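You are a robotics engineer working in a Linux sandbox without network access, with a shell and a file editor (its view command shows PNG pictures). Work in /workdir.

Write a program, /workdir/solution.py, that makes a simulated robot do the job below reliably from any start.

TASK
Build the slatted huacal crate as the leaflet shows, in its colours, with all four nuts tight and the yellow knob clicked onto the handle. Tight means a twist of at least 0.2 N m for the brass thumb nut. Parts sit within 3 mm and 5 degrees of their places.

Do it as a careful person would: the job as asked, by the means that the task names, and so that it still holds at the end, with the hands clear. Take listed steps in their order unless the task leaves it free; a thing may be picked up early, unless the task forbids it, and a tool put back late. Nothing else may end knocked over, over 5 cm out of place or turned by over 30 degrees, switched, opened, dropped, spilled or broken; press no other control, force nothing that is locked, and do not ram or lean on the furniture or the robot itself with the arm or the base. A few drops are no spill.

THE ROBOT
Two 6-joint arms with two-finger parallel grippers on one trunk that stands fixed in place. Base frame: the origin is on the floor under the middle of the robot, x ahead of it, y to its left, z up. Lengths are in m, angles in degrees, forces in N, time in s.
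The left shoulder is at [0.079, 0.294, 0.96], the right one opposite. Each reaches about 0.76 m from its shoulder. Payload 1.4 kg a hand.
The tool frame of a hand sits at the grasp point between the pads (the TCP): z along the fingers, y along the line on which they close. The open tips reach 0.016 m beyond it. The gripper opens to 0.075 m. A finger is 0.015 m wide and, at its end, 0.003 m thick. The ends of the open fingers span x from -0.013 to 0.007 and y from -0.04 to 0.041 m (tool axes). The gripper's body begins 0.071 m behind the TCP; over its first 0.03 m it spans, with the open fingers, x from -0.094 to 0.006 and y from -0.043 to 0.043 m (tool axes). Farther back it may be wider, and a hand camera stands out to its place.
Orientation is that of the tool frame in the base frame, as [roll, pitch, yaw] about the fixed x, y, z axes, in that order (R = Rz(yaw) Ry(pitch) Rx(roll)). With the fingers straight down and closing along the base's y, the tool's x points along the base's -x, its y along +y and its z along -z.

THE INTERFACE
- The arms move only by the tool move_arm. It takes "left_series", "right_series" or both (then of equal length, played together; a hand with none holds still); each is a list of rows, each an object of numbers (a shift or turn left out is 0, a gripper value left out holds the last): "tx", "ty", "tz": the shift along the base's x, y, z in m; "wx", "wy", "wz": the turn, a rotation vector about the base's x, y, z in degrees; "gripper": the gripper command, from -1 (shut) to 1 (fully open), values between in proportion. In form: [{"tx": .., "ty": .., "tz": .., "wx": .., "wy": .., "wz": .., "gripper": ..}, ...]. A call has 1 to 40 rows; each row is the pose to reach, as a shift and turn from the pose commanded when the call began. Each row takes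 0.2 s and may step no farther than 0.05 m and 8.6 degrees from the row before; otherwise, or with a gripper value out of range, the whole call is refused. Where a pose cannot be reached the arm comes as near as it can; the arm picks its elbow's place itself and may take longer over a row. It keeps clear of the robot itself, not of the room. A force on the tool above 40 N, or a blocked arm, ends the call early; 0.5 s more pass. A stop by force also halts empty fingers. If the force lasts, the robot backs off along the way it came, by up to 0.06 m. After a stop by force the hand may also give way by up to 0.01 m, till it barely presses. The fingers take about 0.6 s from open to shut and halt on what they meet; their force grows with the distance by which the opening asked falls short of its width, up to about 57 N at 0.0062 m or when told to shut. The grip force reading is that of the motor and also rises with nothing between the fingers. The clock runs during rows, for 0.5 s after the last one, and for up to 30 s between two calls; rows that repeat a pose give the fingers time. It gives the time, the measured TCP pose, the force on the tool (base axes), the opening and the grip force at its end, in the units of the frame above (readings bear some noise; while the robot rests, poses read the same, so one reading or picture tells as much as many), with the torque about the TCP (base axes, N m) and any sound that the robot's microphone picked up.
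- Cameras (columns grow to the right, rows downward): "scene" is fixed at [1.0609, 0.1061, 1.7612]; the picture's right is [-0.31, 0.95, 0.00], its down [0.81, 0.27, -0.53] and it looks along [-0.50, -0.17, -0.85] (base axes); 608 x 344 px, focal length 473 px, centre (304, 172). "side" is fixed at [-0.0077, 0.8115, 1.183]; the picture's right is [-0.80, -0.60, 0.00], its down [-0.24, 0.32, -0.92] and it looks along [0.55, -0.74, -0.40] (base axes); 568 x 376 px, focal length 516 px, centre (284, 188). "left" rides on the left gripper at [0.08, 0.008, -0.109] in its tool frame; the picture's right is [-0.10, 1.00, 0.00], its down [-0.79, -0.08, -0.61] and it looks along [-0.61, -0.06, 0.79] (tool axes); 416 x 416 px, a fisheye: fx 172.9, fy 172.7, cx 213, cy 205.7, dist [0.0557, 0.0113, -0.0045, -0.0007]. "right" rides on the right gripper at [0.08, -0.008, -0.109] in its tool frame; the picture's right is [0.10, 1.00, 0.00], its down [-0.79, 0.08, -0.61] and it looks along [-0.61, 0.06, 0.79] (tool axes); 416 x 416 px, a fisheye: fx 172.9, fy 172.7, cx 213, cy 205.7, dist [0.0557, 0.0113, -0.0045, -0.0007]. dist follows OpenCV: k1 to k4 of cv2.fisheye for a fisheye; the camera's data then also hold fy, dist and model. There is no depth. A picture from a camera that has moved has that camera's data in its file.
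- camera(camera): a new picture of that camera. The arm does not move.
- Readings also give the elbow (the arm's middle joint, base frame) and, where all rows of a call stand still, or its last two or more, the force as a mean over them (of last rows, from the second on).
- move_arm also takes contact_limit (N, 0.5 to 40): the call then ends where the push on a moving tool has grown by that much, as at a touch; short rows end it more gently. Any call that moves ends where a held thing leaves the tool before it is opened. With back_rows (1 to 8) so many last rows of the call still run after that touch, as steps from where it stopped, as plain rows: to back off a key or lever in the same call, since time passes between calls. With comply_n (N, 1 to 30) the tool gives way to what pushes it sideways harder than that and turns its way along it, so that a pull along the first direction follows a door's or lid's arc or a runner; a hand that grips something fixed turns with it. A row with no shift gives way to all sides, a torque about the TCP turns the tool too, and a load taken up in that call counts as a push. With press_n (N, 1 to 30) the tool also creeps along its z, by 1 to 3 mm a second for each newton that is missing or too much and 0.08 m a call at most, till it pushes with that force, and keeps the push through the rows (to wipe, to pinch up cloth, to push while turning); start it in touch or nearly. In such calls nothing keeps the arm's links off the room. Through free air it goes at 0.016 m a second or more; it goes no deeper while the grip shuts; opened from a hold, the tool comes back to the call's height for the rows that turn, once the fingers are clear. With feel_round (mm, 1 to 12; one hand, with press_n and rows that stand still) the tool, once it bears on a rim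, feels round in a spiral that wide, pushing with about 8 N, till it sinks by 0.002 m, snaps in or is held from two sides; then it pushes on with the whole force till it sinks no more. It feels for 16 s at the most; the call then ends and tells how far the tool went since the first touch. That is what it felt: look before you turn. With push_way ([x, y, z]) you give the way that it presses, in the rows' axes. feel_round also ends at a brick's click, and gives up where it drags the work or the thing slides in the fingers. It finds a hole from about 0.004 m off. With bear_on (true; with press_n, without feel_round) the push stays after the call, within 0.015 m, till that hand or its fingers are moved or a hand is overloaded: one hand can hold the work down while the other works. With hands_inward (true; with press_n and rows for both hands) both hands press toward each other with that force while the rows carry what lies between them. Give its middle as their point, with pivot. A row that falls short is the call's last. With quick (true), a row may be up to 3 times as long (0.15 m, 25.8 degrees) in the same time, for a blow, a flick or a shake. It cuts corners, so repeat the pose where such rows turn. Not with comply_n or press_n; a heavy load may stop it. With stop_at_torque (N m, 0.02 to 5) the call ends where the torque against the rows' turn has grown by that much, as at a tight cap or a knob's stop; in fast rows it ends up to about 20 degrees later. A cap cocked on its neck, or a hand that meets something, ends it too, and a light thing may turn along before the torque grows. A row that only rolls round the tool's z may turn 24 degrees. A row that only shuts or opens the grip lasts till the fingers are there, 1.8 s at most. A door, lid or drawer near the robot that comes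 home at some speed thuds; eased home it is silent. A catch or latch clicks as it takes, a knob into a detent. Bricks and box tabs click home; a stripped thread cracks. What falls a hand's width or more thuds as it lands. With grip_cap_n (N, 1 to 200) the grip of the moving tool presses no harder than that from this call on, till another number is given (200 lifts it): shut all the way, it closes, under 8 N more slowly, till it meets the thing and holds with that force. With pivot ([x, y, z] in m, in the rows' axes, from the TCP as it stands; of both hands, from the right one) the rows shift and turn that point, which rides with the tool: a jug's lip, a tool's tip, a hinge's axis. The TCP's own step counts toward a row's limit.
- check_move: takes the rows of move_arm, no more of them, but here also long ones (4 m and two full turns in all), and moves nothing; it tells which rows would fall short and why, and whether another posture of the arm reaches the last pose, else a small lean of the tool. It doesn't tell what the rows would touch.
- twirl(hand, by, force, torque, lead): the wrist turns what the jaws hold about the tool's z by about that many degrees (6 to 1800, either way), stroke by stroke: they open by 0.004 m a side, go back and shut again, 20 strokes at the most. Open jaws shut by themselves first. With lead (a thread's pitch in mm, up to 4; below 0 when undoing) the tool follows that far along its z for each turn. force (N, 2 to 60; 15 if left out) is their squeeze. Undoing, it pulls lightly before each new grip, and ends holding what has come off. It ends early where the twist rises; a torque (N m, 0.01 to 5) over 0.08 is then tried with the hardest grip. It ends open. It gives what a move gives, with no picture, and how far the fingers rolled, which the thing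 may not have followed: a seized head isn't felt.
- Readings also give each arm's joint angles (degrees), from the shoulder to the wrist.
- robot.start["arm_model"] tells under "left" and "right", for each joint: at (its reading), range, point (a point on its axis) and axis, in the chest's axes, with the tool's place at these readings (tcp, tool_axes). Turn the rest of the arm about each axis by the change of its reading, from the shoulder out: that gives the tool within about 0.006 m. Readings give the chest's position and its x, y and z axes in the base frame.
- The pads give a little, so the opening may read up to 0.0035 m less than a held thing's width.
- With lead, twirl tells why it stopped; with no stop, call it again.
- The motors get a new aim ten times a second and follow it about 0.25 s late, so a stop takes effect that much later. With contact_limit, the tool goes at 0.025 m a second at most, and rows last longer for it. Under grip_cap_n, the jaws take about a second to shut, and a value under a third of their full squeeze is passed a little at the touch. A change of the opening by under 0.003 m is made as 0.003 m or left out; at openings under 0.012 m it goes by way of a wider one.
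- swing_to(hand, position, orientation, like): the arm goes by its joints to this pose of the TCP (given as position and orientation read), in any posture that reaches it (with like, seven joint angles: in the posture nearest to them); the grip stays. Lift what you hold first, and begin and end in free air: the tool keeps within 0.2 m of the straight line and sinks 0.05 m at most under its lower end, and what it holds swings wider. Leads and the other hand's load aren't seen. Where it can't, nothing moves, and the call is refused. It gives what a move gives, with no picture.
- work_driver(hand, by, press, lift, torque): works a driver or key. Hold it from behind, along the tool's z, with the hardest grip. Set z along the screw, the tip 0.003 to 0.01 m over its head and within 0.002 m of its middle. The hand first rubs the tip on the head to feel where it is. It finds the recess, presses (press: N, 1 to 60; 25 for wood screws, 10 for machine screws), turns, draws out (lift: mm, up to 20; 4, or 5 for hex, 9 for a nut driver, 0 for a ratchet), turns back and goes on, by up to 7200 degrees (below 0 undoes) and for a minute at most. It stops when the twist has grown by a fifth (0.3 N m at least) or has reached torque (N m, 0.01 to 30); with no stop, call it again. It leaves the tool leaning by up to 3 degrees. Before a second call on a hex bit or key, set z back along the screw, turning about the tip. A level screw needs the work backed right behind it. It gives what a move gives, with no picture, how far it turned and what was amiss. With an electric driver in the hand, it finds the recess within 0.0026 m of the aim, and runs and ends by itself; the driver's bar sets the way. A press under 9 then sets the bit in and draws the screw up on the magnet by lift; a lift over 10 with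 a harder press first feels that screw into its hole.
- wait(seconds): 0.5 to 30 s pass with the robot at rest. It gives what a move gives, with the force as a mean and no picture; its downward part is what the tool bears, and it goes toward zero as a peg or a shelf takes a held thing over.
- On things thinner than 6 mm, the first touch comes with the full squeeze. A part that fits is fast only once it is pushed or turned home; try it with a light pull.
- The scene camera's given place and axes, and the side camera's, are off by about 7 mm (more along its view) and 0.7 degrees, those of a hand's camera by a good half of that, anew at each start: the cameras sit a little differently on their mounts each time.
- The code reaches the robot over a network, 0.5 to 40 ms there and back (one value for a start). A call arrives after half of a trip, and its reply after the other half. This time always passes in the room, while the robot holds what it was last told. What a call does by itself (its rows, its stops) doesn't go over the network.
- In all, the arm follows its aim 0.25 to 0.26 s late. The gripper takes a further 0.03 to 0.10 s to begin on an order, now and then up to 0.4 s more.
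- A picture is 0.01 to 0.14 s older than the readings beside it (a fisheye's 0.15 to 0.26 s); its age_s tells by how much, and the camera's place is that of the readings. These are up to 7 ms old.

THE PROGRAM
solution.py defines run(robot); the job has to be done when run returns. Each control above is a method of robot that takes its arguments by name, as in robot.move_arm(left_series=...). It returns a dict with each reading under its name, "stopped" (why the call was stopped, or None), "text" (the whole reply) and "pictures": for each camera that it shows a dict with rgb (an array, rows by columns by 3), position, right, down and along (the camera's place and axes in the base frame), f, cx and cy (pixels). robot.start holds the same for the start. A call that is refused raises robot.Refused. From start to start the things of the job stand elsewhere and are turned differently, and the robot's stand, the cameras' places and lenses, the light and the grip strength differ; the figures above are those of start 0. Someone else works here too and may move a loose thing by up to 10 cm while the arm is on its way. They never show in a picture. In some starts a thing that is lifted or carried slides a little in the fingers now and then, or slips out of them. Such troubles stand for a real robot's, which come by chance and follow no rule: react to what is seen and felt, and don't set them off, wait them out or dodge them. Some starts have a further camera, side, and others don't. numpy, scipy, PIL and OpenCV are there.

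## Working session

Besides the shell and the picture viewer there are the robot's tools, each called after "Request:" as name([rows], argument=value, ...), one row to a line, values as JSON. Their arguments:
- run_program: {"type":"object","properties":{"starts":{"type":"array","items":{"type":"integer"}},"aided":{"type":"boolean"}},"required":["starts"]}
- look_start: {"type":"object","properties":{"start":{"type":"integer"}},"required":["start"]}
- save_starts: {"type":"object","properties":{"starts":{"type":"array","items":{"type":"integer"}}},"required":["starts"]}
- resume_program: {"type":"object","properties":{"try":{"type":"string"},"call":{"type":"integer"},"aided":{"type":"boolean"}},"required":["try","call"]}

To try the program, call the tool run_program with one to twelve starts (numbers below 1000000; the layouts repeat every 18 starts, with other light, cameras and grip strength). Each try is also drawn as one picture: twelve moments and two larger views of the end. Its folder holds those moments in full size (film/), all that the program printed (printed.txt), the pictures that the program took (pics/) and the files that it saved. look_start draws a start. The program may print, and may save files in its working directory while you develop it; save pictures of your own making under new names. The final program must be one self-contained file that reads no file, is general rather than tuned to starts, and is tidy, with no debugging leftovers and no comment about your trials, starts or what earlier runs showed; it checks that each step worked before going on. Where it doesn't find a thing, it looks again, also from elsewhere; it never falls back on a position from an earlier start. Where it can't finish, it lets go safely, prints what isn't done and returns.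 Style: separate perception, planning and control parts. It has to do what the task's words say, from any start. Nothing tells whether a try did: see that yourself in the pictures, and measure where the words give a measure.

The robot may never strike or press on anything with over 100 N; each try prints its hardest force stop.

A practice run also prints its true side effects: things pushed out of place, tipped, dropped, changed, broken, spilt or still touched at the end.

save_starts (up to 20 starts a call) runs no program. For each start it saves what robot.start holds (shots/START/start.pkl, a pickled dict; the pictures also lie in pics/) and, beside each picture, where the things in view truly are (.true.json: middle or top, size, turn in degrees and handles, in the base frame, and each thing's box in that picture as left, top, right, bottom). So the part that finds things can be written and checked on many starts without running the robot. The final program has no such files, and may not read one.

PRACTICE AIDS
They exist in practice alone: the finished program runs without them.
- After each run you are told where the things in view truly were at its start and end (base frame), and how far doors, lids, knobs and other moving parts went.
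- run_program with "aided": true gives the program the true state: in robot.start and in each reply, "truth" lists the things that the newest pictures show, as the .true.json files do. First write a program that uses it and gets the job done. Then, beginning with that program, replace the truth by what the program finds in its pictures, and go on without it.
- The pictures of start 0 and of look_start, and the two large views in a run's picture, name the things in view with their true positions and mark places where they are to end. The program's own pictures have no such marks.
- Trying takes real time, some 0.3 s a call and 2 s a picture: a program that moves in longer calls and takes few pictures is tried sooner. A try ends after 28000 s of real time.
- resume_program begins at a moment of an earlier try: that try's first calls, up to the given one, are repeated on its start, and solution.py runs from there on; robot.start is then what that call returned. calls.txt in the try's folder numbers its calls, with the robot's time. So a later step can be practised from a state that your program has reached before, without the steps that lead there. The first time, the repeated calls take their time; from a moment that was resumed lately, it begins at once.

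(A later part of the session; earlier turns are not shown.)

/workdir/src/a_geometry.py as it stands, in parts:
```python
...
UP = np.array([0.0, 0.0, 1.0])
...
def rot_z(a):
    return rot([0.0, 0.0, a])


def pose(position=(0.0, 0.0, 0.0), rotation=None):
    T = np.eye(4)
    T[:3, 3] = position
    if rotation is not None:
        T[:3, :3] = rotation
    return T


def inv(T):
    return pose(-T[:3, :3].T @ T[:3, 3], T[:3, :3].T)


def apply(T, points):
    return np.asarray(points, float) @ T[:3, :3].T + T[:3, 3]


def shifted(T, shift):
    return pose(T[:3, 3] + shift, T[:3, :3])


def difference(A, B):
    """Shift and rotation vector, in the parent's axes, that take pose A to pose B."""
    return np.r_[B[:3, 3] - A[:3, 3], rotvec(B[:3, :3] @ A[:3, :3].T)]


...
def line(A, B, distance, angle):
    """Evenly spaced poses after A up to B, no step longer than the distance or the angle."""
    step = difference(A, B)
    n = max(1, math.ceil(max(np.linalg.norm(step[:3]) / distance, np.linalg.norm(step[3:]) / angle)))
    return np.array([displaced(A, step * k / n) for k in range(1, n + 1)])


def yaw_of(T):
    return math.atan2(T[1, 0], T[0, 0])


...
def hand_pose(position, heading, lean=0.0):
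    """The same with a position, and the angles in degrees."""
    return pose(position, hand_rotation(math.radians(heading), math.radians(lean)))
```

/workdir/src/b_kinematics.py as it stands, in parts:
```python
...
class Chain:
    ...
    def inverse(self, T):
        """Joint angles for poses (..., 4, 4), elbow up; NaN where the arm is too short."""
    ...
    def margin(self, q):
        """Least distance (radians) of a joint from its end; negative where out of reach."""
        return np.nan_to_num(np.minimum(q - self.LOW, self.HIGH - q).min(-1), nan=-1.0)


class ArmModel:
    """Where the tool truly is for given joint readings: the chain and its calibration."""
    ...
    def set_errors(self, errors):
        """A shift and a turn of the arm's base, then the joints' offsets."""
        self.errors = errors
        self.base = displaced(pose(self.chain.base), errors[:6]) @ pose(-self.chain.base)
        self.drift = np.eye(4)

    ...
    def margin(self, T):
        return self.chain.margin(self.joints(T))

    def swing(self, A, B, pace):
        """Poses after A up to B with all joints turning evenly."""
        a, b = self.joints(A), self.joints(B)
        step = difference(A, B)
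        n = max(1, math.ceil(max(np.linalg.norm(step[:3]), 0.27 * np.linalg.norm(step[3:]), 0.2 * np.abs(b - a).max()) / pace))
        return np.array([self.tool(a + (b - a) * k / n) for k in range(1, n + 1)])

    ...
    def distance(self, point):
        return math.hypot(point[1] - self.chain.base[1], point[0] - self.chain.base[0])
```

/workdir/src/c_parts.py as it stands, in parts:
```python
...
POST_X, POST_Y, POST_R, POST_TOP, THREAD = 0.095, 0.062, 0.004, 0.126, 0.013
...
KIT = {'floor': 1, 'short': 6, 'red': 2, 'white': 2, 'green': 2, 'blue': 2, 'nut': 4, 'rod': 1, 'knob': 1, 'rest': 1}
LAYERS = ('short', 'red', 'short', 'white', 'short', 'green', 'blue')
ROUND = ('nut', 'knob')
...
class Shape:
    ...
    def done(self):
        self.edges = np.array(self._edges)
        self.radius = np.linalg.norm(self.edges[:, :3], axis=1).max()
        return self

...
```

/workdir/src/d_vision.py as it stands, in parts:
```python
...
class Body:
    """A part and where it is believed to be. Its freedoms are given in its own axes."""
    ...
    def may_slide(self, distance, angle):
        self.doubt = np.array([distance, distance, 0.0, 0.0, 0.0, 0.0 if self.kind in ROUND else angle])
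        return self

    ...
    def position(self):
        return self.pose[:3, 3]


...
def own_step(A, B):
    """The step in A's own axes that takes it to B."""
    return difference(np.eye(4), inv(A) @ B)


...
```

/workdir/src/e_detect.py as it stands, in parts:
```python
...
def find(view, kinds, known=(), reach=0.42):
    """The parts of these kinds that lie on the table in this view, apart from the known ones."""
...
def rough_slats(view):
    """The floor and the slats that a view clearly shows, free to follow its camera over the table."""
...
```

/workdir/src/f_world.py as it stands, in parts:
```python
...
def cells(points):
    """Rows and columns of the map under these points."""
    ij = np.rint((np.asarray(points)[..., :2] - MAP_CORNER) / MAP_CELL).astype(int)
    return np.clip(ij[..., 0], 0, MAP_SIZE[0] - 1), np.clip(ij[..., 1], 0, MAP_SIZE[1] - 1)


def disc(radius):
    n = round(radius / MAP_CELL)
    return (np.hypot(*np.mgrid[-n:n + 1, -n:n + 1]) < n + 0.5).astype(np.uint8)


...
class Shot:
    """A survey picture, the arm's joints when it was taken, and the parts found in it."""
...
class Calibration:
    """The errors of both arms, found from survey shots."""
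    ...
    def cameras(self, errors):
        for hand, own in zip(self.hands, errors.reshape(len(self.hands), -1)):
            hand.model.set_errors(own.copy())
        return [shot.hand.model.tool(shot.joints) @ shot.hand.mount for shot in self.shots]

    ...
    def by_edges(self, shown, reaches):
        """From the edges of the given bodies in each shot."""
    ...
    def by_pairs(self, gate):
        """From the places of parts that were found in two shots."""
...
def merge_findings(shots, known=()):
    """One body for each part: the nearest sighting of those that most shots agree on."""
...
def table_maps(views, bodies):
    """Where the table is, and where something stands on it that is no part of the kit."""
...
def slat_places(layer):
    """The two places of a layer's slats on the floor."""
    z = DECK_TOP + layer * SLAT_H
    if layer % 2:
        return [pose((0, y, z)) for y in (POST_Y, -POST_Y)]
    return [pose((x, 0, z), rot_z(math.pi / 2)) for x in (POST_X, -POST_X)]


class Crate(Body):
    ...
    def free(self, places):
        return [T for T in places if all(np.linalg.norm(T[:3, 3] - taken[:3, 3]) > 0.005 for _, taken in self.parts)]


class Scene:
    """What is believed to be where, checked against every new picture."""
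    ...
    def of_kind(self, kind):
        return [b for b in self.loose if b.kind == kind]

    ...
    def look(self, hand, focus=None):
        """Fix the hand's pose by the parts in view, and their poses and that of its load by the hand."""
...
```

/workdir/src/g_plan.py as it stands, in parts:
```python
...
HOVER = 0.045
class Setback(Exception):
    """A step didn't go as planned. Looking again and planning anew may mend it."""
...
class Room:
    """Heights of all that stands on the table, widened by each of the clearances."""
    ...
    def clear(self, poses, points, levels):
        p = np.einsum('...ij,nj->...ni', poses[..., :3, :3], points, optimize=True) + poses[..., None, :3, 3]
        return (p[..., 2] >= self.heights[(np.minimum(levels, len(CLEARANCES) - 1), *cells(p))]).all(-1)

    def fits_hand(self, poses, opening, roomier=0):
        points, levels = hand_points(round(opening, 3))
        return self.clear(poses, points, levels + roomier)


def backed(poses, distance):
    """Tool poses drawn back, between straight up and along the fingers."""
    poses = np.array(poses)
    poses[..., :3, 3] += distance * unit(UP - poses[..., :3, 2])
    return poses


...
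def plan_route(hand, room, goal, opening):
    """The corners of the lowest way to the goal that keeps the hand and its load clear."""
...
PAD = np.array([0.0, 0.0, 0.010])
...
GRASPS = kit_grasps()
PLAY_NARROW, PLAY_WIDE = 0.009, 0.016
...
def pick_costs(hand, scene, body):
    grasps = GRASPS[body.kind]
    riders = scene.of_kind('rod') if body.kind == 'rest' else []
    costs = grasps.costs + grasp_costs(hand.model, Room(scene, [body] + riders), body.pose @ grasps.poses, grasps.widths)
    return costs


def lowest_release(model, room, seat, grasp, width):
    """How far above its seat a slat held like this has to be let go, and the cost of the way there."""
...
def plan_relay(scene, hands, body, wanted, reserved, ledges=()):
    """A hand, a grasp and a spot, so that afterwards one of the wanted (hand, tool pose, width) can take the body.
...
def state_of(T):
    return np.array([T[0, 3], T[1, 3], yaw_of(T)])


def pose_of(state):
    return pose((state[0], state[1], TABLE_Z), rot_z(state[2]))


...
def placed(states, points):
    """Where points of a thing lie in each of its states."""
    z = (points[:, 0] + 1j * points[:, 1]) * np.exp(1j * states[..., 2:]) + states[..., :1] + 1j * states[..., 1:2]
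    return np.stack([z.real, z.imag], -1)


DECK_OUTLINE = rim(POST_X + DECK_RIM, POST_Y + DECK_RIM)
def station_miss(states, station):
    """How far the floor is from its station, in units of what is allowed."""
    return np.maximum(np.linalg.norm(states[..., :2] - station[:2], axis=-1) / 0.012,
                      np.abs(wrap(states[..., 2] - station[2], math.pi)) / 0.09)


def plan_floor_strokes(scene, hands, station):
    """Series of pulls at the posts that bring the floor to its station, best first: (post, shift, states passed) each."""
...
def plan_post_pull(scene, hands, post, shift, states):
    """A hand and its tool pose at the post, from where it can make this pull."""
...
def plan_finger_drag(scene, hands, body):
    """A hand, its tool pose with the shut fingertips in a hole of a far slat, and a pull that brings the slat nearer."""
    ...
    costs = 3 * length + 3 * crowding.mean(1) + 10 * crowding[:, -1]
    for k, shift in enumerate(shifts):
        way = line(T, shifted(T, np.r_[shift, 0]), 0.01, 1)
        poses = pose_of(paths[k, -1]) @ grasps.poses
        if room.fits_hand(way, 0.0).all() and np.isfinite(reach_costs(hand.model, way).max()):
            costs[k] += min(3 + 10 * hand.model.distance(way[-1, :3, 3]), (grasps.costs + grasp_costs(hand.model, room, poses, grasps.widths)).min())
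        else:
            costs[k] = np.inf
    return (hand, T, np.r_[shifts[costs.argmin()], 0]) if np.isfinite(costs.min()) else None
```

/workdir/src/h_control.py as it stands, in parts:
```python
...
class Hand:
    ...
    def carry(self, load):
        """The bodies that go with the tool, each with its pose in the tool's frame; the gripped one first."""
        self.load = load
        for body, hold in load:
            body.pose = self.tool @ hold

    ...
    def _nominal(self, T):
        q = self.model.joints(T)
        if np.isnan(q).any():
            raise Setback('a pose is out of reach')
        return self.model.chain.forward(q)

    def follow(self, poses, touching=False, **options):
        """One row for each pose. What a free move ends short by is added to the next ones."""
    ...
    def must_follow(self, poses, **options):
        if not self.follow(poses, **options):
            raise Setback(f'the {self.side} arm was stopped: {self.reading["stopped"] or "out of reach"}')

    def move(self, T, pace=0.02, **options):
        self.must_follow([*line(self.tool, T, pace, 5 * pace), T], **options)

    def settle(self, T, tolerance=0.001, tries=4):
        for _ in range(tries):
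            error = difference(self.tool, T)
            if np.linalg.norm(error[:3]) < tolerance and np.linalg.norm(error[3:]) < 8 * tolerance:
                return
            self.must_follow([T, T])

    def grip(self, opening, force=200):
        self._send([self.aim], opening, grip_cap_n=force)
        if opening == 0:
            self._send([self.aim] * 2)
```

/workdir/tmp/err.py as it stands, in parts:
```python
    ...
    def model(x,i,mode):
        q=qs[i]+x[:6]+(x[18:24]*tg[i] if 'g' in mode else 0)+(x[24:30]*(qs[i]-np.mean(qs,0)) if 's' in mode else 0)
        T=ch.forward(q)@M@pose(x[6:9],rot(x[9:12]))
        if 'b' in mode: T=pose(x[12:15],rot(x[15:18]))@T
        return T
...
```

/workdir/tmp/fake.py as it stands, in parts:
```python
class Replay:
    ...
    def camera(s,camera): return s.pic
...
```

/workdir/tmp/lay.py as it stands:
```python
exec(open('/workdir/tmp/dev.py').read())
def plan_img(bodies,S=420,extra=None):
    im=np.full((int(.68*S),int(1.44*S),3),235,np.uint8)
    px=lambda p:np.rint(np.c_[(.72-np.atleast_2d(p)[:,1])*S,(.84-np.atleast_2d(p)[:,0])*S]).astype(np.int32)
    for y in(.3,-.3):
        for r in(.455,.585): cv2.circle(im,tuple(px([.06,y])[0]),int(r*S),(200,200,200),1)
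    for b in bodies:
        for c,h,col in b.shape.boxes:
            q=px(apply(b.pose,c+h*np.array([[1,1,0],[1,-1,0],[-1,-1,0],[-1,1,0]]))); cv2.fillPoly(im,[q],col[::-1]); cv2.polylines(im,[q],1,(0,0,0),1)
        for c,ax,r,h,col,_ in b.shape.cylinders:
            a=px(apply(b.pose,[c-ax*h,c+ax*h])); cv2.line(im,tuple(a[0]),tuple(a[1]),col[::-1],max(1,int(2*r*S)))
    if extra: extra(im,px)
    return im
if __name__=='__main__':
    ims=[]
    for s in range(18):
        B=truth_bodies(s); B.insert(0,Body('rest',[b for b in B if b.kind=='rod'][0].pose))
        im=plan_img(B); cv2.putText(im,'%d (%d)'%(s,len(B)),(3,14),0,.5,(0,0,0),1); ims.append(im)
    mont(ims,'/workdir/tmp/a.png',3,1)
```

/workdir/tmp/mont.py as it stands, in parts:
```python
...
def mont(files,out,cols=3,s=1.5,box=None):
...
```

```bash
cd /workdir && cat > src/i_skills.py <<'EOF'


# --------------------------------------------------------------------------------------
# Control: handling parts
# --------------------------------------------------------------------------------------

PARK = ((0.26, 0.44, 0.97), 25, 8)


def mirrored(hand, position, heading, lean):
    """A pose that is given for the left hand, for either hand."""
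    sign = hand.model.sign
    return hand_pose(np.array(position) * (1, sign, 1), heading * sign, lean)


def has_moved(before, body):
    step = difference(before, body.pose)
    return np.linalg.norm(step[:3]) > 0.012 or np.linalg.norm(step[3:]) > 0.12


class Worker:
    """Single moves with the hands, each guided and checked by the hand's camera."""

    def __init__(self, hands, scene):
        self.hands, self.scene = hands, scene
        self.away = []

    def room(self, hand):
        return Room(self.scene, [body for body, _ in hand.load])

    def travel(self, hand, goal, opening=None):
        for other in [h for h in self.away if h is not hand]:
            self.park(other)
        self.away = [hand]
        self.go(hand, goal, opening)

    def go(self, hand, goal, opening=None):
        corners = [hand.tool] + plan_route(hand, self.room(hand), goal, max(hand.opening, opening or 0))
        poses = []
        for A, B in zip(corners, corners[1:]):
            if np.abs(A - B).max() > 1e-6:
                poses += [*hand.model.swing(A, B, 0.03 if hand.load else 0.04), B]
        hand.must_follow(poses or [goal], opening=opening)

    def park(self, hand):
        self.go(hand, mirrored(hand, *PARK))
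        self.away = [h for h in self.away if h is not hand]

    def watch(self, hand, body):
        """Look, and give up the step if the body isn't where it was planned for."""
        before = body.pose.copy()
        view = self.scene.look(hand, body)
        if body not in self.scene.bodies or has_moved(before, body):
            raise Setback(f'the {body.kind} part is not where it was')
        return view

    def close_in(self, hand, body, grasp, opening):
        """Bring the fingers to a tool pose that is given in the body's frame."""
        self.travel(hand, backed(body.pose @ grasp, HOVER), opening)
        self.watch(hand, body)
        hand.move(backed(body.pose @ grasp, 0.02))
        hand.settle(backed(body.pose @ grasp, 0.02), 0.002, 1)
        self.watch(hand, body)
        hand.settle(backed(body.pose @ grasp, 0.018), 0.0012, 3)
        hand.move(backed(body.pose @ grasp, 0.002), 0.007)
        hand.settle(body.pose @ grasp, 0.0012, 2)

    def withdraw(self, hand, distance=HOVER):
        hand.move(backed(hand.tool, distance), 0.015)

    def pick(self, hand, body, grasp):
        T, width = GRASPS[body.kind].poses[grasp], GRASPS[body.kind].widths[grasp]
        load = [body] + [b for b in self.scene.of_kind('rod') if body.kind == 'rest' and lies_on(b, body)]
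        wide = Room(self.scene, load).fits_hand(np.array([backed(body.pose @ T, d) for d in (0, 0.015, 0.03)]), width + PLAY_WIDE).all()
        log('pick', hand.side, body.kind, body.position.round(3), 'grasp', apply(T, PAD)[0].round(3), np.degrees(np.arccos(-T[2, 2])).round(), wide, 't', hand.reading['time_s'])  # dev
        self.close_in(hand, body, T, width + (PLAY_WIDE if wide else PLAY_NARROW))
        log('    at', (own_step(body.pose @ T, hand.tool)[:3] * 1e3).round(1))  # dev
        hand.grip(0)
        log('    width', hand.opening, width)  # dev
        if not -0.006 < hand.opening - width < 0.003:
            hand.grip(width + PLAY_WIDE)
            self.withdraw(hand)
            self.scene.look(hand, body)
            raise Setback(f'the grasp on the {body.kind} part failed')
        hold = pose((0, -(inv(hand.tool) @ body.pose)[1, 3], 0)) @ inv(hand.tool) @ body.pose if body.kind in ROUND else inv(T)
        hand.carry([(b, hold @ inv(body.pose) @ b.pose) for b in load])
        hand.move(shifted(hand.tool, 0.016 * UP), 0.006)
        self.withdraw(hand, 0.03)

    def let_go(self, hand, play=PLAY_NARROW):
        hand.carry([])
        hand.grip(hand.opening + play + 0.002)

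    def put(self, hand, goal):
        body = hand.load[0][0]
        log('put', hand.side, body.kind, goal[:3, 3].round(3), np.degrees(yaw_of(goal)).round())  # dev
        self.travel(hand, backed(goal @ inv(hand.hold), HOVER))
        self.scene.look(hand)
        T = goal @ inv(hand.hold)
        hand.move(shifted(T, 0.012 * UP), 0.012)
        hand.settle(shifted(T, 0.006 * UP), 0.002, 2)
        hand.move(shifted(T, -0.002 * UP), 0.003, touching=True)
        self.let_go(hand)
        for carried in [body] + [b for b in self.scene.loose if b is not body and lies_on(b, body)]:
            carried.pose = pose(np.r_[carried.position[:2], goal[2, 3]], rot_z(yaw_of(carried.pose)))
        self.withdraw(hand)
        self.watch(hand, body)

    def pull_floor(self, hand, T, shift, outcome):
        crate = self.scene.crate
        log('pull', hand.side, T[:3, 3].round(3), shift, 'from', state_of(crate.pose), 'to', outcome, 't', hand.reading['time_s'])  # dev
        self.close_in(hand, crate, inv(crate.pose) @ T, 0.032)
        hand.grip(0, 15)
        if hand.opening > 0.002:
            hand.move(shifted(hand.tool, shift), 0.012)
            crate.pose = pose_of(outcome)
        hand.grip(0.032)
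        self.withdraw(hand, 0.06)
        self.scene.look(hand, crate)
        log('    now', state_of(crate.pose))  # dev

    def drag(self, hand, body, T, shift, outcome):
        """Pull a slat over the table with the shut fingertips pressed into one of its holes."""
        log('drag', hand.side, body.kind, T[:3, 3].round(3), shift, 'from', state_of(body.pose), 'to', outcome, 't', hand.reading['time_s'])  # dev
        self.close_in(hand, body, inv(body.pose) @ T, 0.0)
        pressed = shifted(hand.tool, -0.012 * UP)
        hand.must_follow([*line(hand.tool, pressed, 0.004, 1), *line(pressed, shifted(pressed, shift), 0.01, 1)], touching=True)
        body.pose = pose_of(outcome)
        hand.move(shifted(hand.tool, HOVER * UP), 0.015)
        self.scene.look(hand, body)
        log('    now', state_of(body.pose))  # dev

    # ---- slats onto the posts ----

    def hole_offsets(self, body, place):
        """Where the slat's holes are, at its underside, from where they belong (in the base's axes)."""
        holes = np.array([centre * (1, 1, 0) for centre, axis, _ in body.shape.holes if axis[2]])
        return apply(body.pose, holes) - apply(self.scene.crate.pose @ place, holes)

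    def thread(self, hand, place):
        """Set the held slat on two posts and lead it down to its place."""
        crate, body = self.scene.crate, hand.load[0][0]
        top = POST_TOP - place[2, 3]

        def tool_at(lift):
            return shifted(crate.pose @ place, lift * UP) @ inv(hand.hold)

        log('thread', hand.side, body.kind, place[:3, 3], 't', hand.reading['time_s'])  # dev
        self.travel(hand, tool_at(top + 0.022))
        self.watch(hand, crate)
        for attempt in range(4):
            for gap in (0.008, 0.004, 0.003, 0.003, 0.003, 0.003):
                hand.must_follow([tool_at(top + gap)] * 2)
                hand.settle(tool_at(top + gap), 0.0008, 2)
                self.watch(hand, crate)
                offsets = self.hole_offsets(body, place)
                log('    over', ((offsets - top * UP) * 1e3).round(1).ravel())  # dev
                if gap < 0.005 and np.linalg.norm(offsets[:, :2], axis=1).max() < 0.0008:
                    break
            hand.must_follow([tool_at(top + gap) for gap in (0.001, -0.001, -0.003, -0.006, -0.009, -0.012, -0.012)], touching=True)
            self.scene.look(hand, crate)
            offsets = self.hole_offsets(body, place)
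            log('    down', attempt, ((offsets - top * UP) * 1e3).round(1).ravel())  # dev
            if offsets[:, 2].max() < top - 0.004 and np.abs(offsets[:, :2]).max() < 0.003:
                break
            hand.move(shifted(hand.tool, (top + 0.008 - offsets[:, 2].min()) * UP), 0.006)
            self.scene.look(hand, crate)
        else:
            raise Setback('a slat would not go on the posts')
        drop, _ = lowest_release(hand.model, self.room(hand), crate.pose @ place, inv(hand.hold), hand.opening + 0.002)
        hand.move(tool_at(drop + 0.004), 0.01)
        hand.move(tool_at(drop - 0.001), 0.003, touching=True)
        log('    led', drop, (self.hole_offsets(body, place) * 1e3).round(1).ravel())  # dev
        self.let_go(hand)
        hand.move(shifted(hand.tool, (top + 0.012 - drop) * UP), 0.02)
        self.scene.loose.remove(body)
        crate.add(body.kind, place)
        self.scene.look(hand, crate)


def lies_on(rod, rest):
    if (rod.kind, rest.kind) != ('rod', 'rest'):
        return False
    offset = apply(inv(rest.pose), rod.position)
    return abs(offset[0]) < 0.05 and abs(offset[1]) < 0.008
EOF
cat > src/j_job.py <<'EOF'


# --------------------------------------------------------------------------------------
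# The job
# --------------------------------------------------------------------------------------

SURVEY = (((0.33, 0.45, 0.95), 75, 10), ((0.52, 0.50, 0.93), 15, 35), ((0.55, 0.27, 0.93), 10, 35),
          ((0.48, 0.08, 0.95), -25, 28), ((0.32, 0.08, 0.95), -85, 10), ((0.36, 0.28, 0.93), -50, 5), PARK)


def take_shots(hands, poses):
    shots = []
    for hand in hands:
        for spec in poses:
            T = mirrored(hand, *spec)
            hand.follow([*hand.model.swing(hand.tool, T, 0.04), T], opening=0)
            shots.append(Shot(hand))
    return shots


def survey(hands):
    """Look over the table from above; calibrate both arms and map the parts."""
    shots = take_shots(hands, SURVEY)
    rough = [(shot, slats) for shot in shots for slats in [rough_slats(shot.view)] if slats]
    Calibration(hands, [shot for shot, _ in rough]).by_edges([slats for _, slats in rough], (7, 6, 4, 3, 2, 1.5))
    calibration = Calibration(hands, shots)
    for shot, T in zip(shots, calibration.cameras(calibration.errors)):
        shot.view.pose = T
        shot.found = find(shot.view, KIT)
    for gate in (0, 0.02, 0.01):
        calibration.by_pairs(gate)
    bodies = [body.may_slide(0.01, 0.05) for body in merge_findings(shots)]
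    calibration.by_edges([[b for b in bodies if np.linalg.norm(b.position - shot.view.pose[:3, 3]) < 0.5] for shot in shots], (6, 4, 3, 2, 1.5))
    return Scene(bodies, *table_maps([shot.view for shot in shots], bodies))


def area_of(states, outline, margin):
    area = np.zeros(MAP_SIZE, np.uint8)
    for points in placed(np.asarray(states), outline):
        cv2.fillConvexPoly(area, cv2.convexHull(np.column_stack(cells(points)[::-1]).astype(np.int32)), 1)
    return cv2.dilate(area, disc(margin)) > 0


class Job:
    """Decides on the next step from what is known to be done."""

    def __init__(self, hands, scene):
        self.hands, self.scene, self.worker = hands, scene, Worker(hands, scene)
        near_edge = MAP_CORNER[0] + MAP_CELL * scene.table[:, cells((0, 0))[1]].argmax()
        self.station = np.array([max(0.37, near_edge + 0.08), 0.0, math.pi / 2])

    def usual_takers(self, body):
        grasps, change = GRASPS[body.kind], np.eye(4)
        if body.kind == 'rest':
            grasps, change = GRASPS['rod'], inv(body.pose) @ self.scene.of_kind('rod')[0].pose
        return [(hand, change @ grasps.poses[g], grasps.widths[g]) for hand in self.hands for g in np.argsort(grasps.costs)[:4]]

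    def shift(self, body, wanted, reserved, ledges=()):
        """Move a part to a better spot; False if there is no way to."""
        relay = plan_relay(self.scene, self.hands, body, wanted, reserved, ledges)
        if relay:
            hand, grasp, spot = relay
            self.worker.pick(hand, body, grasp)
            self.worker.put(hand, spot)
            return True
        drag = plan_finger_drag(self.scene, self.hands, body) if body.kind in LAYERS else None
        if drag:
            self.worker.drag(drag[0], body, *drag[1:])
        return bool(drag)

    def bring_floor(self):
        """Clear one part out of the floor's way, or pull the floor nearer to its station. False once it is there."""
        scene, state = self.scene, state_of(self.scene.crate.pose)
        pull, passed = None, [state]
        if station_miss(state, self.station) > 1:
            for strokes in plan_floor_strokes(scene, self.hands, self.station)[:40]:
                pull = plan_post_pull(scene, self.hands, *strokes[0])
                if pull:
                    passed = np.vstack([states for _, _, states in strokes])
                    break
            else:
                raise Setback('the floor is out of reach')
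        around = area_of([self.station], DECK_OUTLINE, 0.02)
        in_the_way, reserved = around | area_of(passed, DECK_OUTLINE, 0.003), area_of(np.vstack([passed, [self.station]]), DECK_OUTLINE, 0.025)
        blockers = [b for b in scene.loose if in_the_way[cells(apply(b.pose, b.shape.edges[:, :3]))].any()]
        blockers = [next((rest for rest in scene.of_kind('rest') if lies_on(b, rest)), b) for b in blockers]
        for body in sorted(dict.fromkeys(blockers), key=lambda b: (b.kind != 'rest', b.position[0])):
            if self.shift(body, self.usual_takers(body), reserved):
                return True
            log('  cannot shift', body.kind)  # dev
        if pull:
            self.worker.pull_floor(*pull, np.r_[strokes[0][1], 0], strokes[0][2][-1])
        return bool(pull)

    def fetch(self, kind, options, ledges=()):
        """Pick up a part for the cheapest of the options (cost, hand, grasp, place) and return hand and place.

        Where none can be had so, bring one nearer and return None."""
        scene, grasps = self.scene, GRASPS[kind]
        bodies = scene.of_kind(kind)
        if not bodies or not options:
            raise Setback(f'there is no {kind} part to be had')
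        costs = {(hand, body): pick_costs(hand, scene, body) for hand in self.hands for body in bodies}
        _, body, (_, hand, grasp, place) = min(((o[0] + costs[o[1], b][o[2]], b, o) for o in options for b in bodies), key=lambda c: c[0])
        if np.isfinite(costs[hand, body][grasp]):
            self.worker.pick(hand, body, grasp)
            return hand, place
        best = sorted(options, key=lambda o: o[0] + grasps.costs[o[2]])
        wanted = [(h, grasps.poses[g], grasps.widths[g]) for hand in self.hands for _, h, g, _ in [o for o in best if o[1] is hand][:6]]
        reserved = area_of([state_of(scene.crate.pose)], DECK_OUTLINE, 0.02)
        for body in sorted(bodies, key=lambda b: min(hand.model.distance(b.position) for hand in self.hands)):
            if self.shift(body, wanted, reserved, ledges):
                return None
        raise Setback(f'no {kind} part is within reach')

    def add_slat(self, kind, places):
        crate, grasps, room = self.scene.crate, GRASPS[kind], Room(self.scene)
        options = [(lowest_release(hand.model, room, crate.pose @ place, grasps.poses[g], grasps.widths[g])[1], hand, g, place)
                   for hand in self.hands for place in places for g in np.flatnonzero(grasps.costs < 0.8)]
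        taken = self.fetch(kind, [option for option in options if np.isfinite(option[0])])
        if taken:
            self.worker.thread(*taken)

    def step(self):
        """Do the next thing that the job needs. False when nothing is left."""
        crate = self.scene.crate
        if not crate.parts and self.bring_floor():
            return True
        for layer, kind in enumerate(LAYERS):
            places = crate.free(slat_places(layer))
            if places:
                self.add_slat(kind, places)
                return True
        return False
EOF
python - <<'EOF'
p='/workdir/src/g_plan.py'; s=open(p).read()
s=s.replace("    return (hand, T, np.r_[shifts[costs.argmin()], 0]) if np.isfinite(costs.min()) else None","    k = costs.argmin()\n    return (hand, T, np.r_[shifts[k], 0], paths[k, -1]) if np.isfinite(costs[k]) else None")
open(p,'w').write(s)
EOF
cat > tmp/mock.py <<'EOF'
exec(open('/workdir/tmp/dev.py').read())
LOG=[]
def log(*a):
    if not str(a[0]).startswith('    '): LOG.append(a)
class MH(Hand):
    def __init__(s,side):
        s.side=side; s.model=ArmModel(side); s.load=[]; s.lag=np.zeros(6); s.reading={'time_s':0,'stopped':None}; s.w=0; s.aim=None; s.robot=None
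    def _read_pose(s): return s.aim
    opening=property(lambda s:s.w)
    def _send(s,aims,opening=None,**kw):
        for a in aims:
            if s.model.chain.margin(s.model.chain.inverse(a))<-.1: LOG.append(('LIMIT',np.degrees(s.model.chain.inverse(a)).round()))
        s.aim=aims[-1]; s.reading['time_s']+=len(aims)*.2+.5; s.carry(s.load)
        if opening is not None: s.w=opening or (getattr(s,'next_w',0) if 'grip_cap_n' in kw else 0)
        return True
class MW(Worker):
    def pick(s,hand,body,g): hand.next_w=GRASPS[body.kind].widths[g]-.002; super().pick(hand,body,g)
    def pull_floor(s,hand,*a): hand.next_w=.006; super().pull_floor(hand,*a)
Scene.look=lambda s,h,f=None:None
def scene_of(s):
    d=pickle.load(open('/workdir/tmp/scenes.pkl','rb'))[s]; H=[MH('left'),MH('right')]
    for h,e in zip(H,d['errors']): h.model.set_errors(e); h.aim=h._nominal(mirrored(h,*PARK))
    return Scene([Body(k,T) for k,T in d['bodies']],d['table'],d['other']),H
def brief(a):
    if a[0]=='pick': return '%s:%s(%d,%d)'%(a[1][0],a[2],a[5]*1e3,a[6])
    if a[0]=='put': return '>%.2f,%.2f'%tuple(a[3][:2])
    if a[0]=='pull': return 'PULL%s%d'%(a[1][0],np.linalg.norm(a[3])*100)
    if a[0]=='drag': return 'DRAG%s-%s%d'%(a[1][0],a[2],np.linalg.norm(a[4])*100)
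    if a[0]=='thread': return '#'
    return ' '.join(map(str,a))
if __name__=='__main__':
    exec(open('/workdir/tmp/lay.py').read().split("if __name__")[0].split('\n',1)[1]); ims=[]
    for s in map(int,sys.argv[1:]):
        sc,H=scene_of(s); J=Job(H,sc); J.worker=MW(H,sc); LOG.clear(); t=time.time(); ims.append(plan_img(sc.bodies)); shown=False
        try:
            for k in range(60):
                if not J.step(): break
                if sc.crate.parts and not shown: ims.append(plan_img(sc.bodies)); shown=True
        except Setback as e: LOG.append(('SETBACK',e))
        if not shown: ims.append(plan_img(sc.bodies))
        ims.append(plan_img(sc.bodies))
        print(s,'cpu %.0f robot %.0f'%(time.time()-t,sum(h.reading['time_s'] for h in H)),' '.join(map(brief,LOG)))
    mont(ims,'/workdir/tmp/a.png',3,.8)
EOF
python tmp/mock.py 0 1 4 6 9 11 14 15
```

```text
0 cpu 18 robot 764 r:rest(70,18) >0.40,-0.60 l:nut(0,0) >0.40,0.30 l:red(-47,45) >0.38,0.46 PULLr16 PULLr16 PULLr4 r:short(0,25) # r:short(0,25) # l:red(-5,18) >0.38,0.48 l:red(5,10) # l:red(-5,18) >0.38,0.48 l:red(5,18) # r:short(0,18) >0.42,-0.30 r:short(0,18) # r:short(0,18) >0.42,-0.30 r:short(0,25) # l:white(9,10) >0.40,0.40 l:white(5,18) # l:white(-5,18) >0.40,0.40 l:white(-9,18) # r:short(0,32) >0.42,-0.28 r:short(0,10) # r:short(-14,32) >0.42,-0.30 r:short(0,25) # l:green(-5,10) >0.46,0.26 l:green(5,18) # l:green(-5,18) >0.46,0.32 l:green(5,18) # r:blue(0,18) # r:blue(0,39) >0.40,-0.30 r:blue(0,25) #
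1 cpu 15 robot 633 r:rest(70,45) >0.46,-0.40 l:nut(0,0) >0.38,0.18 l:red(-5,18) >0.56,0.12 PULLl6 PULLr4 r:short(0,25) # r:short(0,25) # l:red(-5,18) >0.56,0.28 l:red(5,10) # l:red(-5,18) >0.54,0.18 l:red(5,18) # r:short(0,18) # l:short(65,39) # l:white(5,18) # l:white(-5,18) >0.36,0.40 l:white(5,18) # r:short(0,18) >0.44,-0.26 r:short(0,18) # r:short(0,45) >0.52,-0.48 r:short(0,25) # l:green(-5,18) >0.36,0.34 l:green(5,10) # l:green(-5,18) >0.42,0.34 l:green(-9,18) # r:blue(0,18) # r:blue(0,25) #
4 cpu 23 robot 783 r:rest(-70,25) >0.30,0.28 r:nut(0,0) >0.38,-0.30 r:nut(0,0) >0.42,-0.26 r:nut(0,0) >0.36,-0.24 r:nut(0,0) >0.40,-0.20 PULLl16 PULLr4 PULLr6 r:short(0,25) # r:short(0,25) # r:red(-19,39) # l:red(-5,18) >0.36,0.46 l:red(5,18) # r:short(0,18) # r:short(0,18) >0.52,-0.20 r:short(0,25) # l:white(-5,18) >0.40,0.38 l:white(-9,18) # DRAGl-white13 l:white(-5,25) >0.36,0.26 l:white(-9,18) # r:short(0,18) >0.48,-0.30 r:short(0,18) # DRAGr-short12 r:short(0,32) >0.48,-0.32 r:short(0,18) # l:green(-5,18) >0.40,0.30 l:green(-9,18) # l:green(-5,18) >0.40,0.30 l:green(-9,18) # r:blue(0,18) # l:blue(0,25) #
6 cpu 18 robot 715 l:rest(-70,18) >0.32,0.30 r:nut(0,0) >0.40,-0.30 r:rest(-70,39) >0.48,-0.28 r:blue(0,18) >0.36,-0.20 l:blue(0,18) >0.34,0.30 PULLl16 PULLl16 PULLl6 r:short(0,25) # r:short(0,25) # l:red(5,18) >0.42,0.60 l:red(-5,18) # l:red(5,18) >0.54,0.16 l:red(-5,18) # r:short(0,18) # r:short(-65,32) # l:white(-5,18) # l:white(5,18) >0.36,0.22 r:white(5,39) # r:short(0,25) >0.34,-0.34 r:short(0,10) # r:short(0,32) >0.54,-0.36 r:short(0,25) # l:green(5,18) >0.46,0.30 l:green(-5,18) # l:green(33,45) >0.36,0.22 r:green(5,39) # l:blue(0,18) # r:blue(0,18) #
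9 cpu 15 robot 659 r:rest(-70,10) >0.40,-0.44 l:nut(0,0) >0.40,0.30 PULLr9 PULLl16 r:short(0,25) # r:short(0,25) # l:red(5,18) # l:red(-5,18) >0.38,0.16 r:red(-33,25) # r:short(0,18) >0.50,-0.34 r:short(0,10) # r:short(0,18) >0.48,-0.28 r:short(0,25) # l:white(9,10) >0.54,0.12 l:white(5,18) # l:white(-5,18) >0.44,0.42 l:white(5,18) # r:short(0,18) >0.48,-0.28 r:short(0,18) # r:short(-14,32) >0.48,-0.32 r:short(0,25) # l:green(5,25) # l:green(-5,18) >0.46,0.30 l:green(5,18) # r:blue(0,18) # r:blue(0,25) #
11 cpu 21 robot 778 l:rest(-70,18) >0.36,0.28 r:short(0,18) >0.40,-0.30 r:blue(0,18) >0.34,-0.28 r:red(-19,45) >0.42,-0.46 r:rest(-70,45) >0.42,-0.52 l:white(-5,32) >0.56,0.64 PULLl16 PULLl16 PULLl12 r:short(0,18) # r:short(65,25) # r:red(-5,18) # l:red(-5,10) >0.34,0.26 l:red(5,18) # r:short(-14,39) # r:short(0,18) >0.40,-0.32 r:short(0,18) # l:white(-5,32) >0.34,0.26 l:white(5,10) # l:white(-5,39) >0.52,0.22 l:white(5,18) # r:short(0,25) >0.40,-0.32 r:short(0,18) # r:short(-28,39) >0.44,0.22 l:short(0,10) # l:green(-5,18) >0.46,0.30 l:green(5,18) # l:green(-5,25) >0.46,0.30 l:green(5,18) # r:blue(0,18) # r:blue(0,25) #
14 cpu 25 robot 739 r:rest(70,18) >0.36,-0.28 r:nut(0,0) >0.36,-0.44 l:rest(-70,32) >0.34,0.40 l:white(5,18) >0.50,0.42 r:blue(0,18) >0.36,-0.30 l:red(-5,39) >0.50,0.50 PULLr16 PULLr16 PULLl12 r:short(0,25) # r:short(0,25) # DRAGl-red4 DRAGl-red4 DRAGl-red4 l:red(5,0) # l:red(-5,39) >0.44,-0.22 r:red(-19,25) # r:short(-14,10) # r:short(0,25) >0.52,-0.28 r:short(-14,32) # l:white(5,18) # l:white(5,25) # r:short(-14,45) >0.54,-0.34 r:short(0,10) # DRAGr-short10 r:short(28,39) # l:green(5,45) # l:green(-5,18) >0.52,0.28 l:green(5,25) # r:blue(0,18) # r:blue(0,32) #
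15 cpu 19 robot 656 r:rest(-70,18) >0.60,-0.16 r:short(0,18) >0.40,-0.32 r:blue(0,18) >0.34,-0.18 PULLl12 PULLl9 PULLl2 r:short(0,25) # r:short(0,25) # l:red(-5,18) >0.32,0.30 l:red(5,18) # l:red(-5,18) >0.32,0.30 l:red(5,18) # r:short(0,32) # r:short(0,10) # l:white(5,18) # l:white(-5,18) >0.46,0.30 l:white(5,18) # r:short(0,18) >0.40,-0.32 r:short(0,18) # r:short(-65,18) >0.32,0.24 l:short(0,18) # l:green(-9,0) # l:green(-5,18) >0.46,0.32 l:green(5,18) # r:blue(0,18) # r:blue(0,18) >0.40,-0.30 r:blue(0,25) #
```

```bash
cd /workdir && python - <<'EOF'
p='/workdir/src/j_job.py'; s=open(p).read()
s=s.replace("self.add_slat(kind, places)\n","self.add_slat(kind, places + [T @ HALF_TURN for T in places])\n")
s=s.replace('''        in_the_way, reserved = around | area_of(passed, DECK_OUTLINE, 0.003), area_of(np.vstack([passed, [self.station]]), DECK_OUTLINE, 0.025)
''','''        in_the_way = around | area_of(passed, DECK_OUTLINE, 0.003)
        reserved = area_of(np.vstack([passed, np.linspace(state, self.station, 8)]), DECK_OUTLINE, 0.045)
''')
open(p,'w').write(s)
EOF
python tmp/mock.py 0 1 4 6 9 11 14 15
```

```text
0 cpu 18 robot 483 r:rest(70,18) >0.40,-0.60 l:nut(0,0) >0.40,0.30 l:red(-47,45) >0.38,0.46 PULLr16 PULLr16 PULLr4 r:short(0,25) # r:short(0,25) # l:red(-5,18) # l:red(-5,18) # r:short(0,18) # r:short(0,25) # l:white(-5,18) # l:white(-5,18) # r:short(0,32) # r:short(0,39) # l:green(-5,18) # l:green(-5,18) # r:blue(0,18) # r:blue(0,39) #
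1 cpu 17 robot 470 r:rest(70,45) >0.46,-0.40 l:nut(0,0) >0.48,0.20 l:red(-5,25) >0.58,0.16 PULLl6 PULLr4 r:short(0,25) # r:short(0,25) # l:red(-5,18) # l:red(-19,25) # r:short(0,18) # r:short(0,25) # l:white(5,18) # l:white(-5,18) # r:short(0,39) # r:short(-28,45) # l:green(-5,18) # l:green(-5,18) # r:blue(0,18) # r:blue(0,25) #
4 cpu 22 robot 569 l:rest(70,10) >0.30,0.34 r:nut(0,0) >0.38,-0.30 r:nut(0,0) >0.36,-0.24 r:nut(0,0) >0.42,-0.26 r:nut(0,0) >0.48,-0.28 PULLl16 PULLr4 PULLr6 r:short(0,25) # r:short(0,25) # l:red(-5,18) # l:red(-5,18) # r:short(0,18) # r:short(0,25) # l:white(-5,18) # DRAGl-white13 l:white(-5,25) # r:short(0,18) # DRAGr-short12 r:short(0,32) # l:green(-5,18) # l:green(-5,18) # r:blue(0,18) # l:blue(0,25) #
6 cpu 21 robot 542 l:rest(-70,18) >0.30,0.30 r:rest(-70,32) >0.44,-0.28 l:nut(0,0) >0.38,0.30 r:blue(0,18) >0.34,-0.20 r:blue(0,18) >0.48,-0.32 PULLl16 PULLl16 PULLl6 r:short(0,25) # r:short(0,25) # l:red(5,18) # l:red(5,18) # r:short(0,18) # r:short(0,25) # l:white(-5,18) # l:white(5,18) # r:short(0,32) # r:short(-28,45) # l:green(5,18) # l:green(33,45) # r:blue(0,18) # r:blue(0,25) #
9 cpu 16 robot 455 r:rest(-70,10) >0.40,-0.44 l:nut(0,0) >0.40,0.30 PULLr9 PULLl16 r:short(0,25) # r:short(0,25) # l:red(5,18) # l:red(-5,18) # r:short(0,18) # r:short(0,25) # l:white(-5,18) # l:white(-5,18) # r:short(0,18) # r:short(0,39) # l:green(-5,18) # l:green(5,25) # r:blue(0,18) # r:blue(0,25) #
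11 cpu 21 robot 533 r:rest(-70,18) >0.38,-0.34 r:short(0,18) >0.36,-0.26 l:blue(0,25) >0.36,0.30 r:red(-19,45) >0.42,-0.48 l:white(-5,32) >0.56,0.64 PULLl16 PULLl16 PULLl12 r:short(0,25) # r:short(0,25) # l:red(-5,18) # r:red(-5,18) # r:short(0,18) # r:short(-65,32) # l:white(-5,32) # l:white(-5,39) # r:short(0,39) # r:short(0,39) # l:green(-5,18) # l:green(-5,25) # l:blue(0,18) # r:blue(0,18) #
14 cpu 25 robot 556 l:rest(-70,25) >0.34,0.38 r:nut(0,0) >0.38,-0.28 l:white(5,18) >0.50,0.42 r:blue(0,18) >0.36,-0.40 l:red(-5,39) >0.50,0.50 PULLr16 PULLr16 PULLl12 r:short(0,25) # r:short(0,25) # l:red(-5,18) # l:red(-33,25) # r:short(0,25) # r:short(-65,32) # l:white(5,18) # l:white(5,25) # r:short(-14,10) # DRAGr-short10 r:short(28,39) # l:green(-5,18) # l:green(5,45) # r:blue(0,18) # r:blue(0,32) #
15 cpu 21 robot 503 r:rest(-70,18) >0.60,-0.38 r:short(0,18) >0.40,-0.32 r:blue(0,18) >0.42,-0.46 PULLl12 PULLl9 PULLl2 r:short(0,25) # r:short(0,25) # l:red(-5,18) # l:red(-5,18) # r:short(0,18) # r:short(14,32) # l:white(5,18) # l:white(-5,18) # r:short(0,39) # r:short(14,25) # l:green(-5,18) # l:green(-5,18) # r:blue(0,18) # r:blue(0,25) #
```

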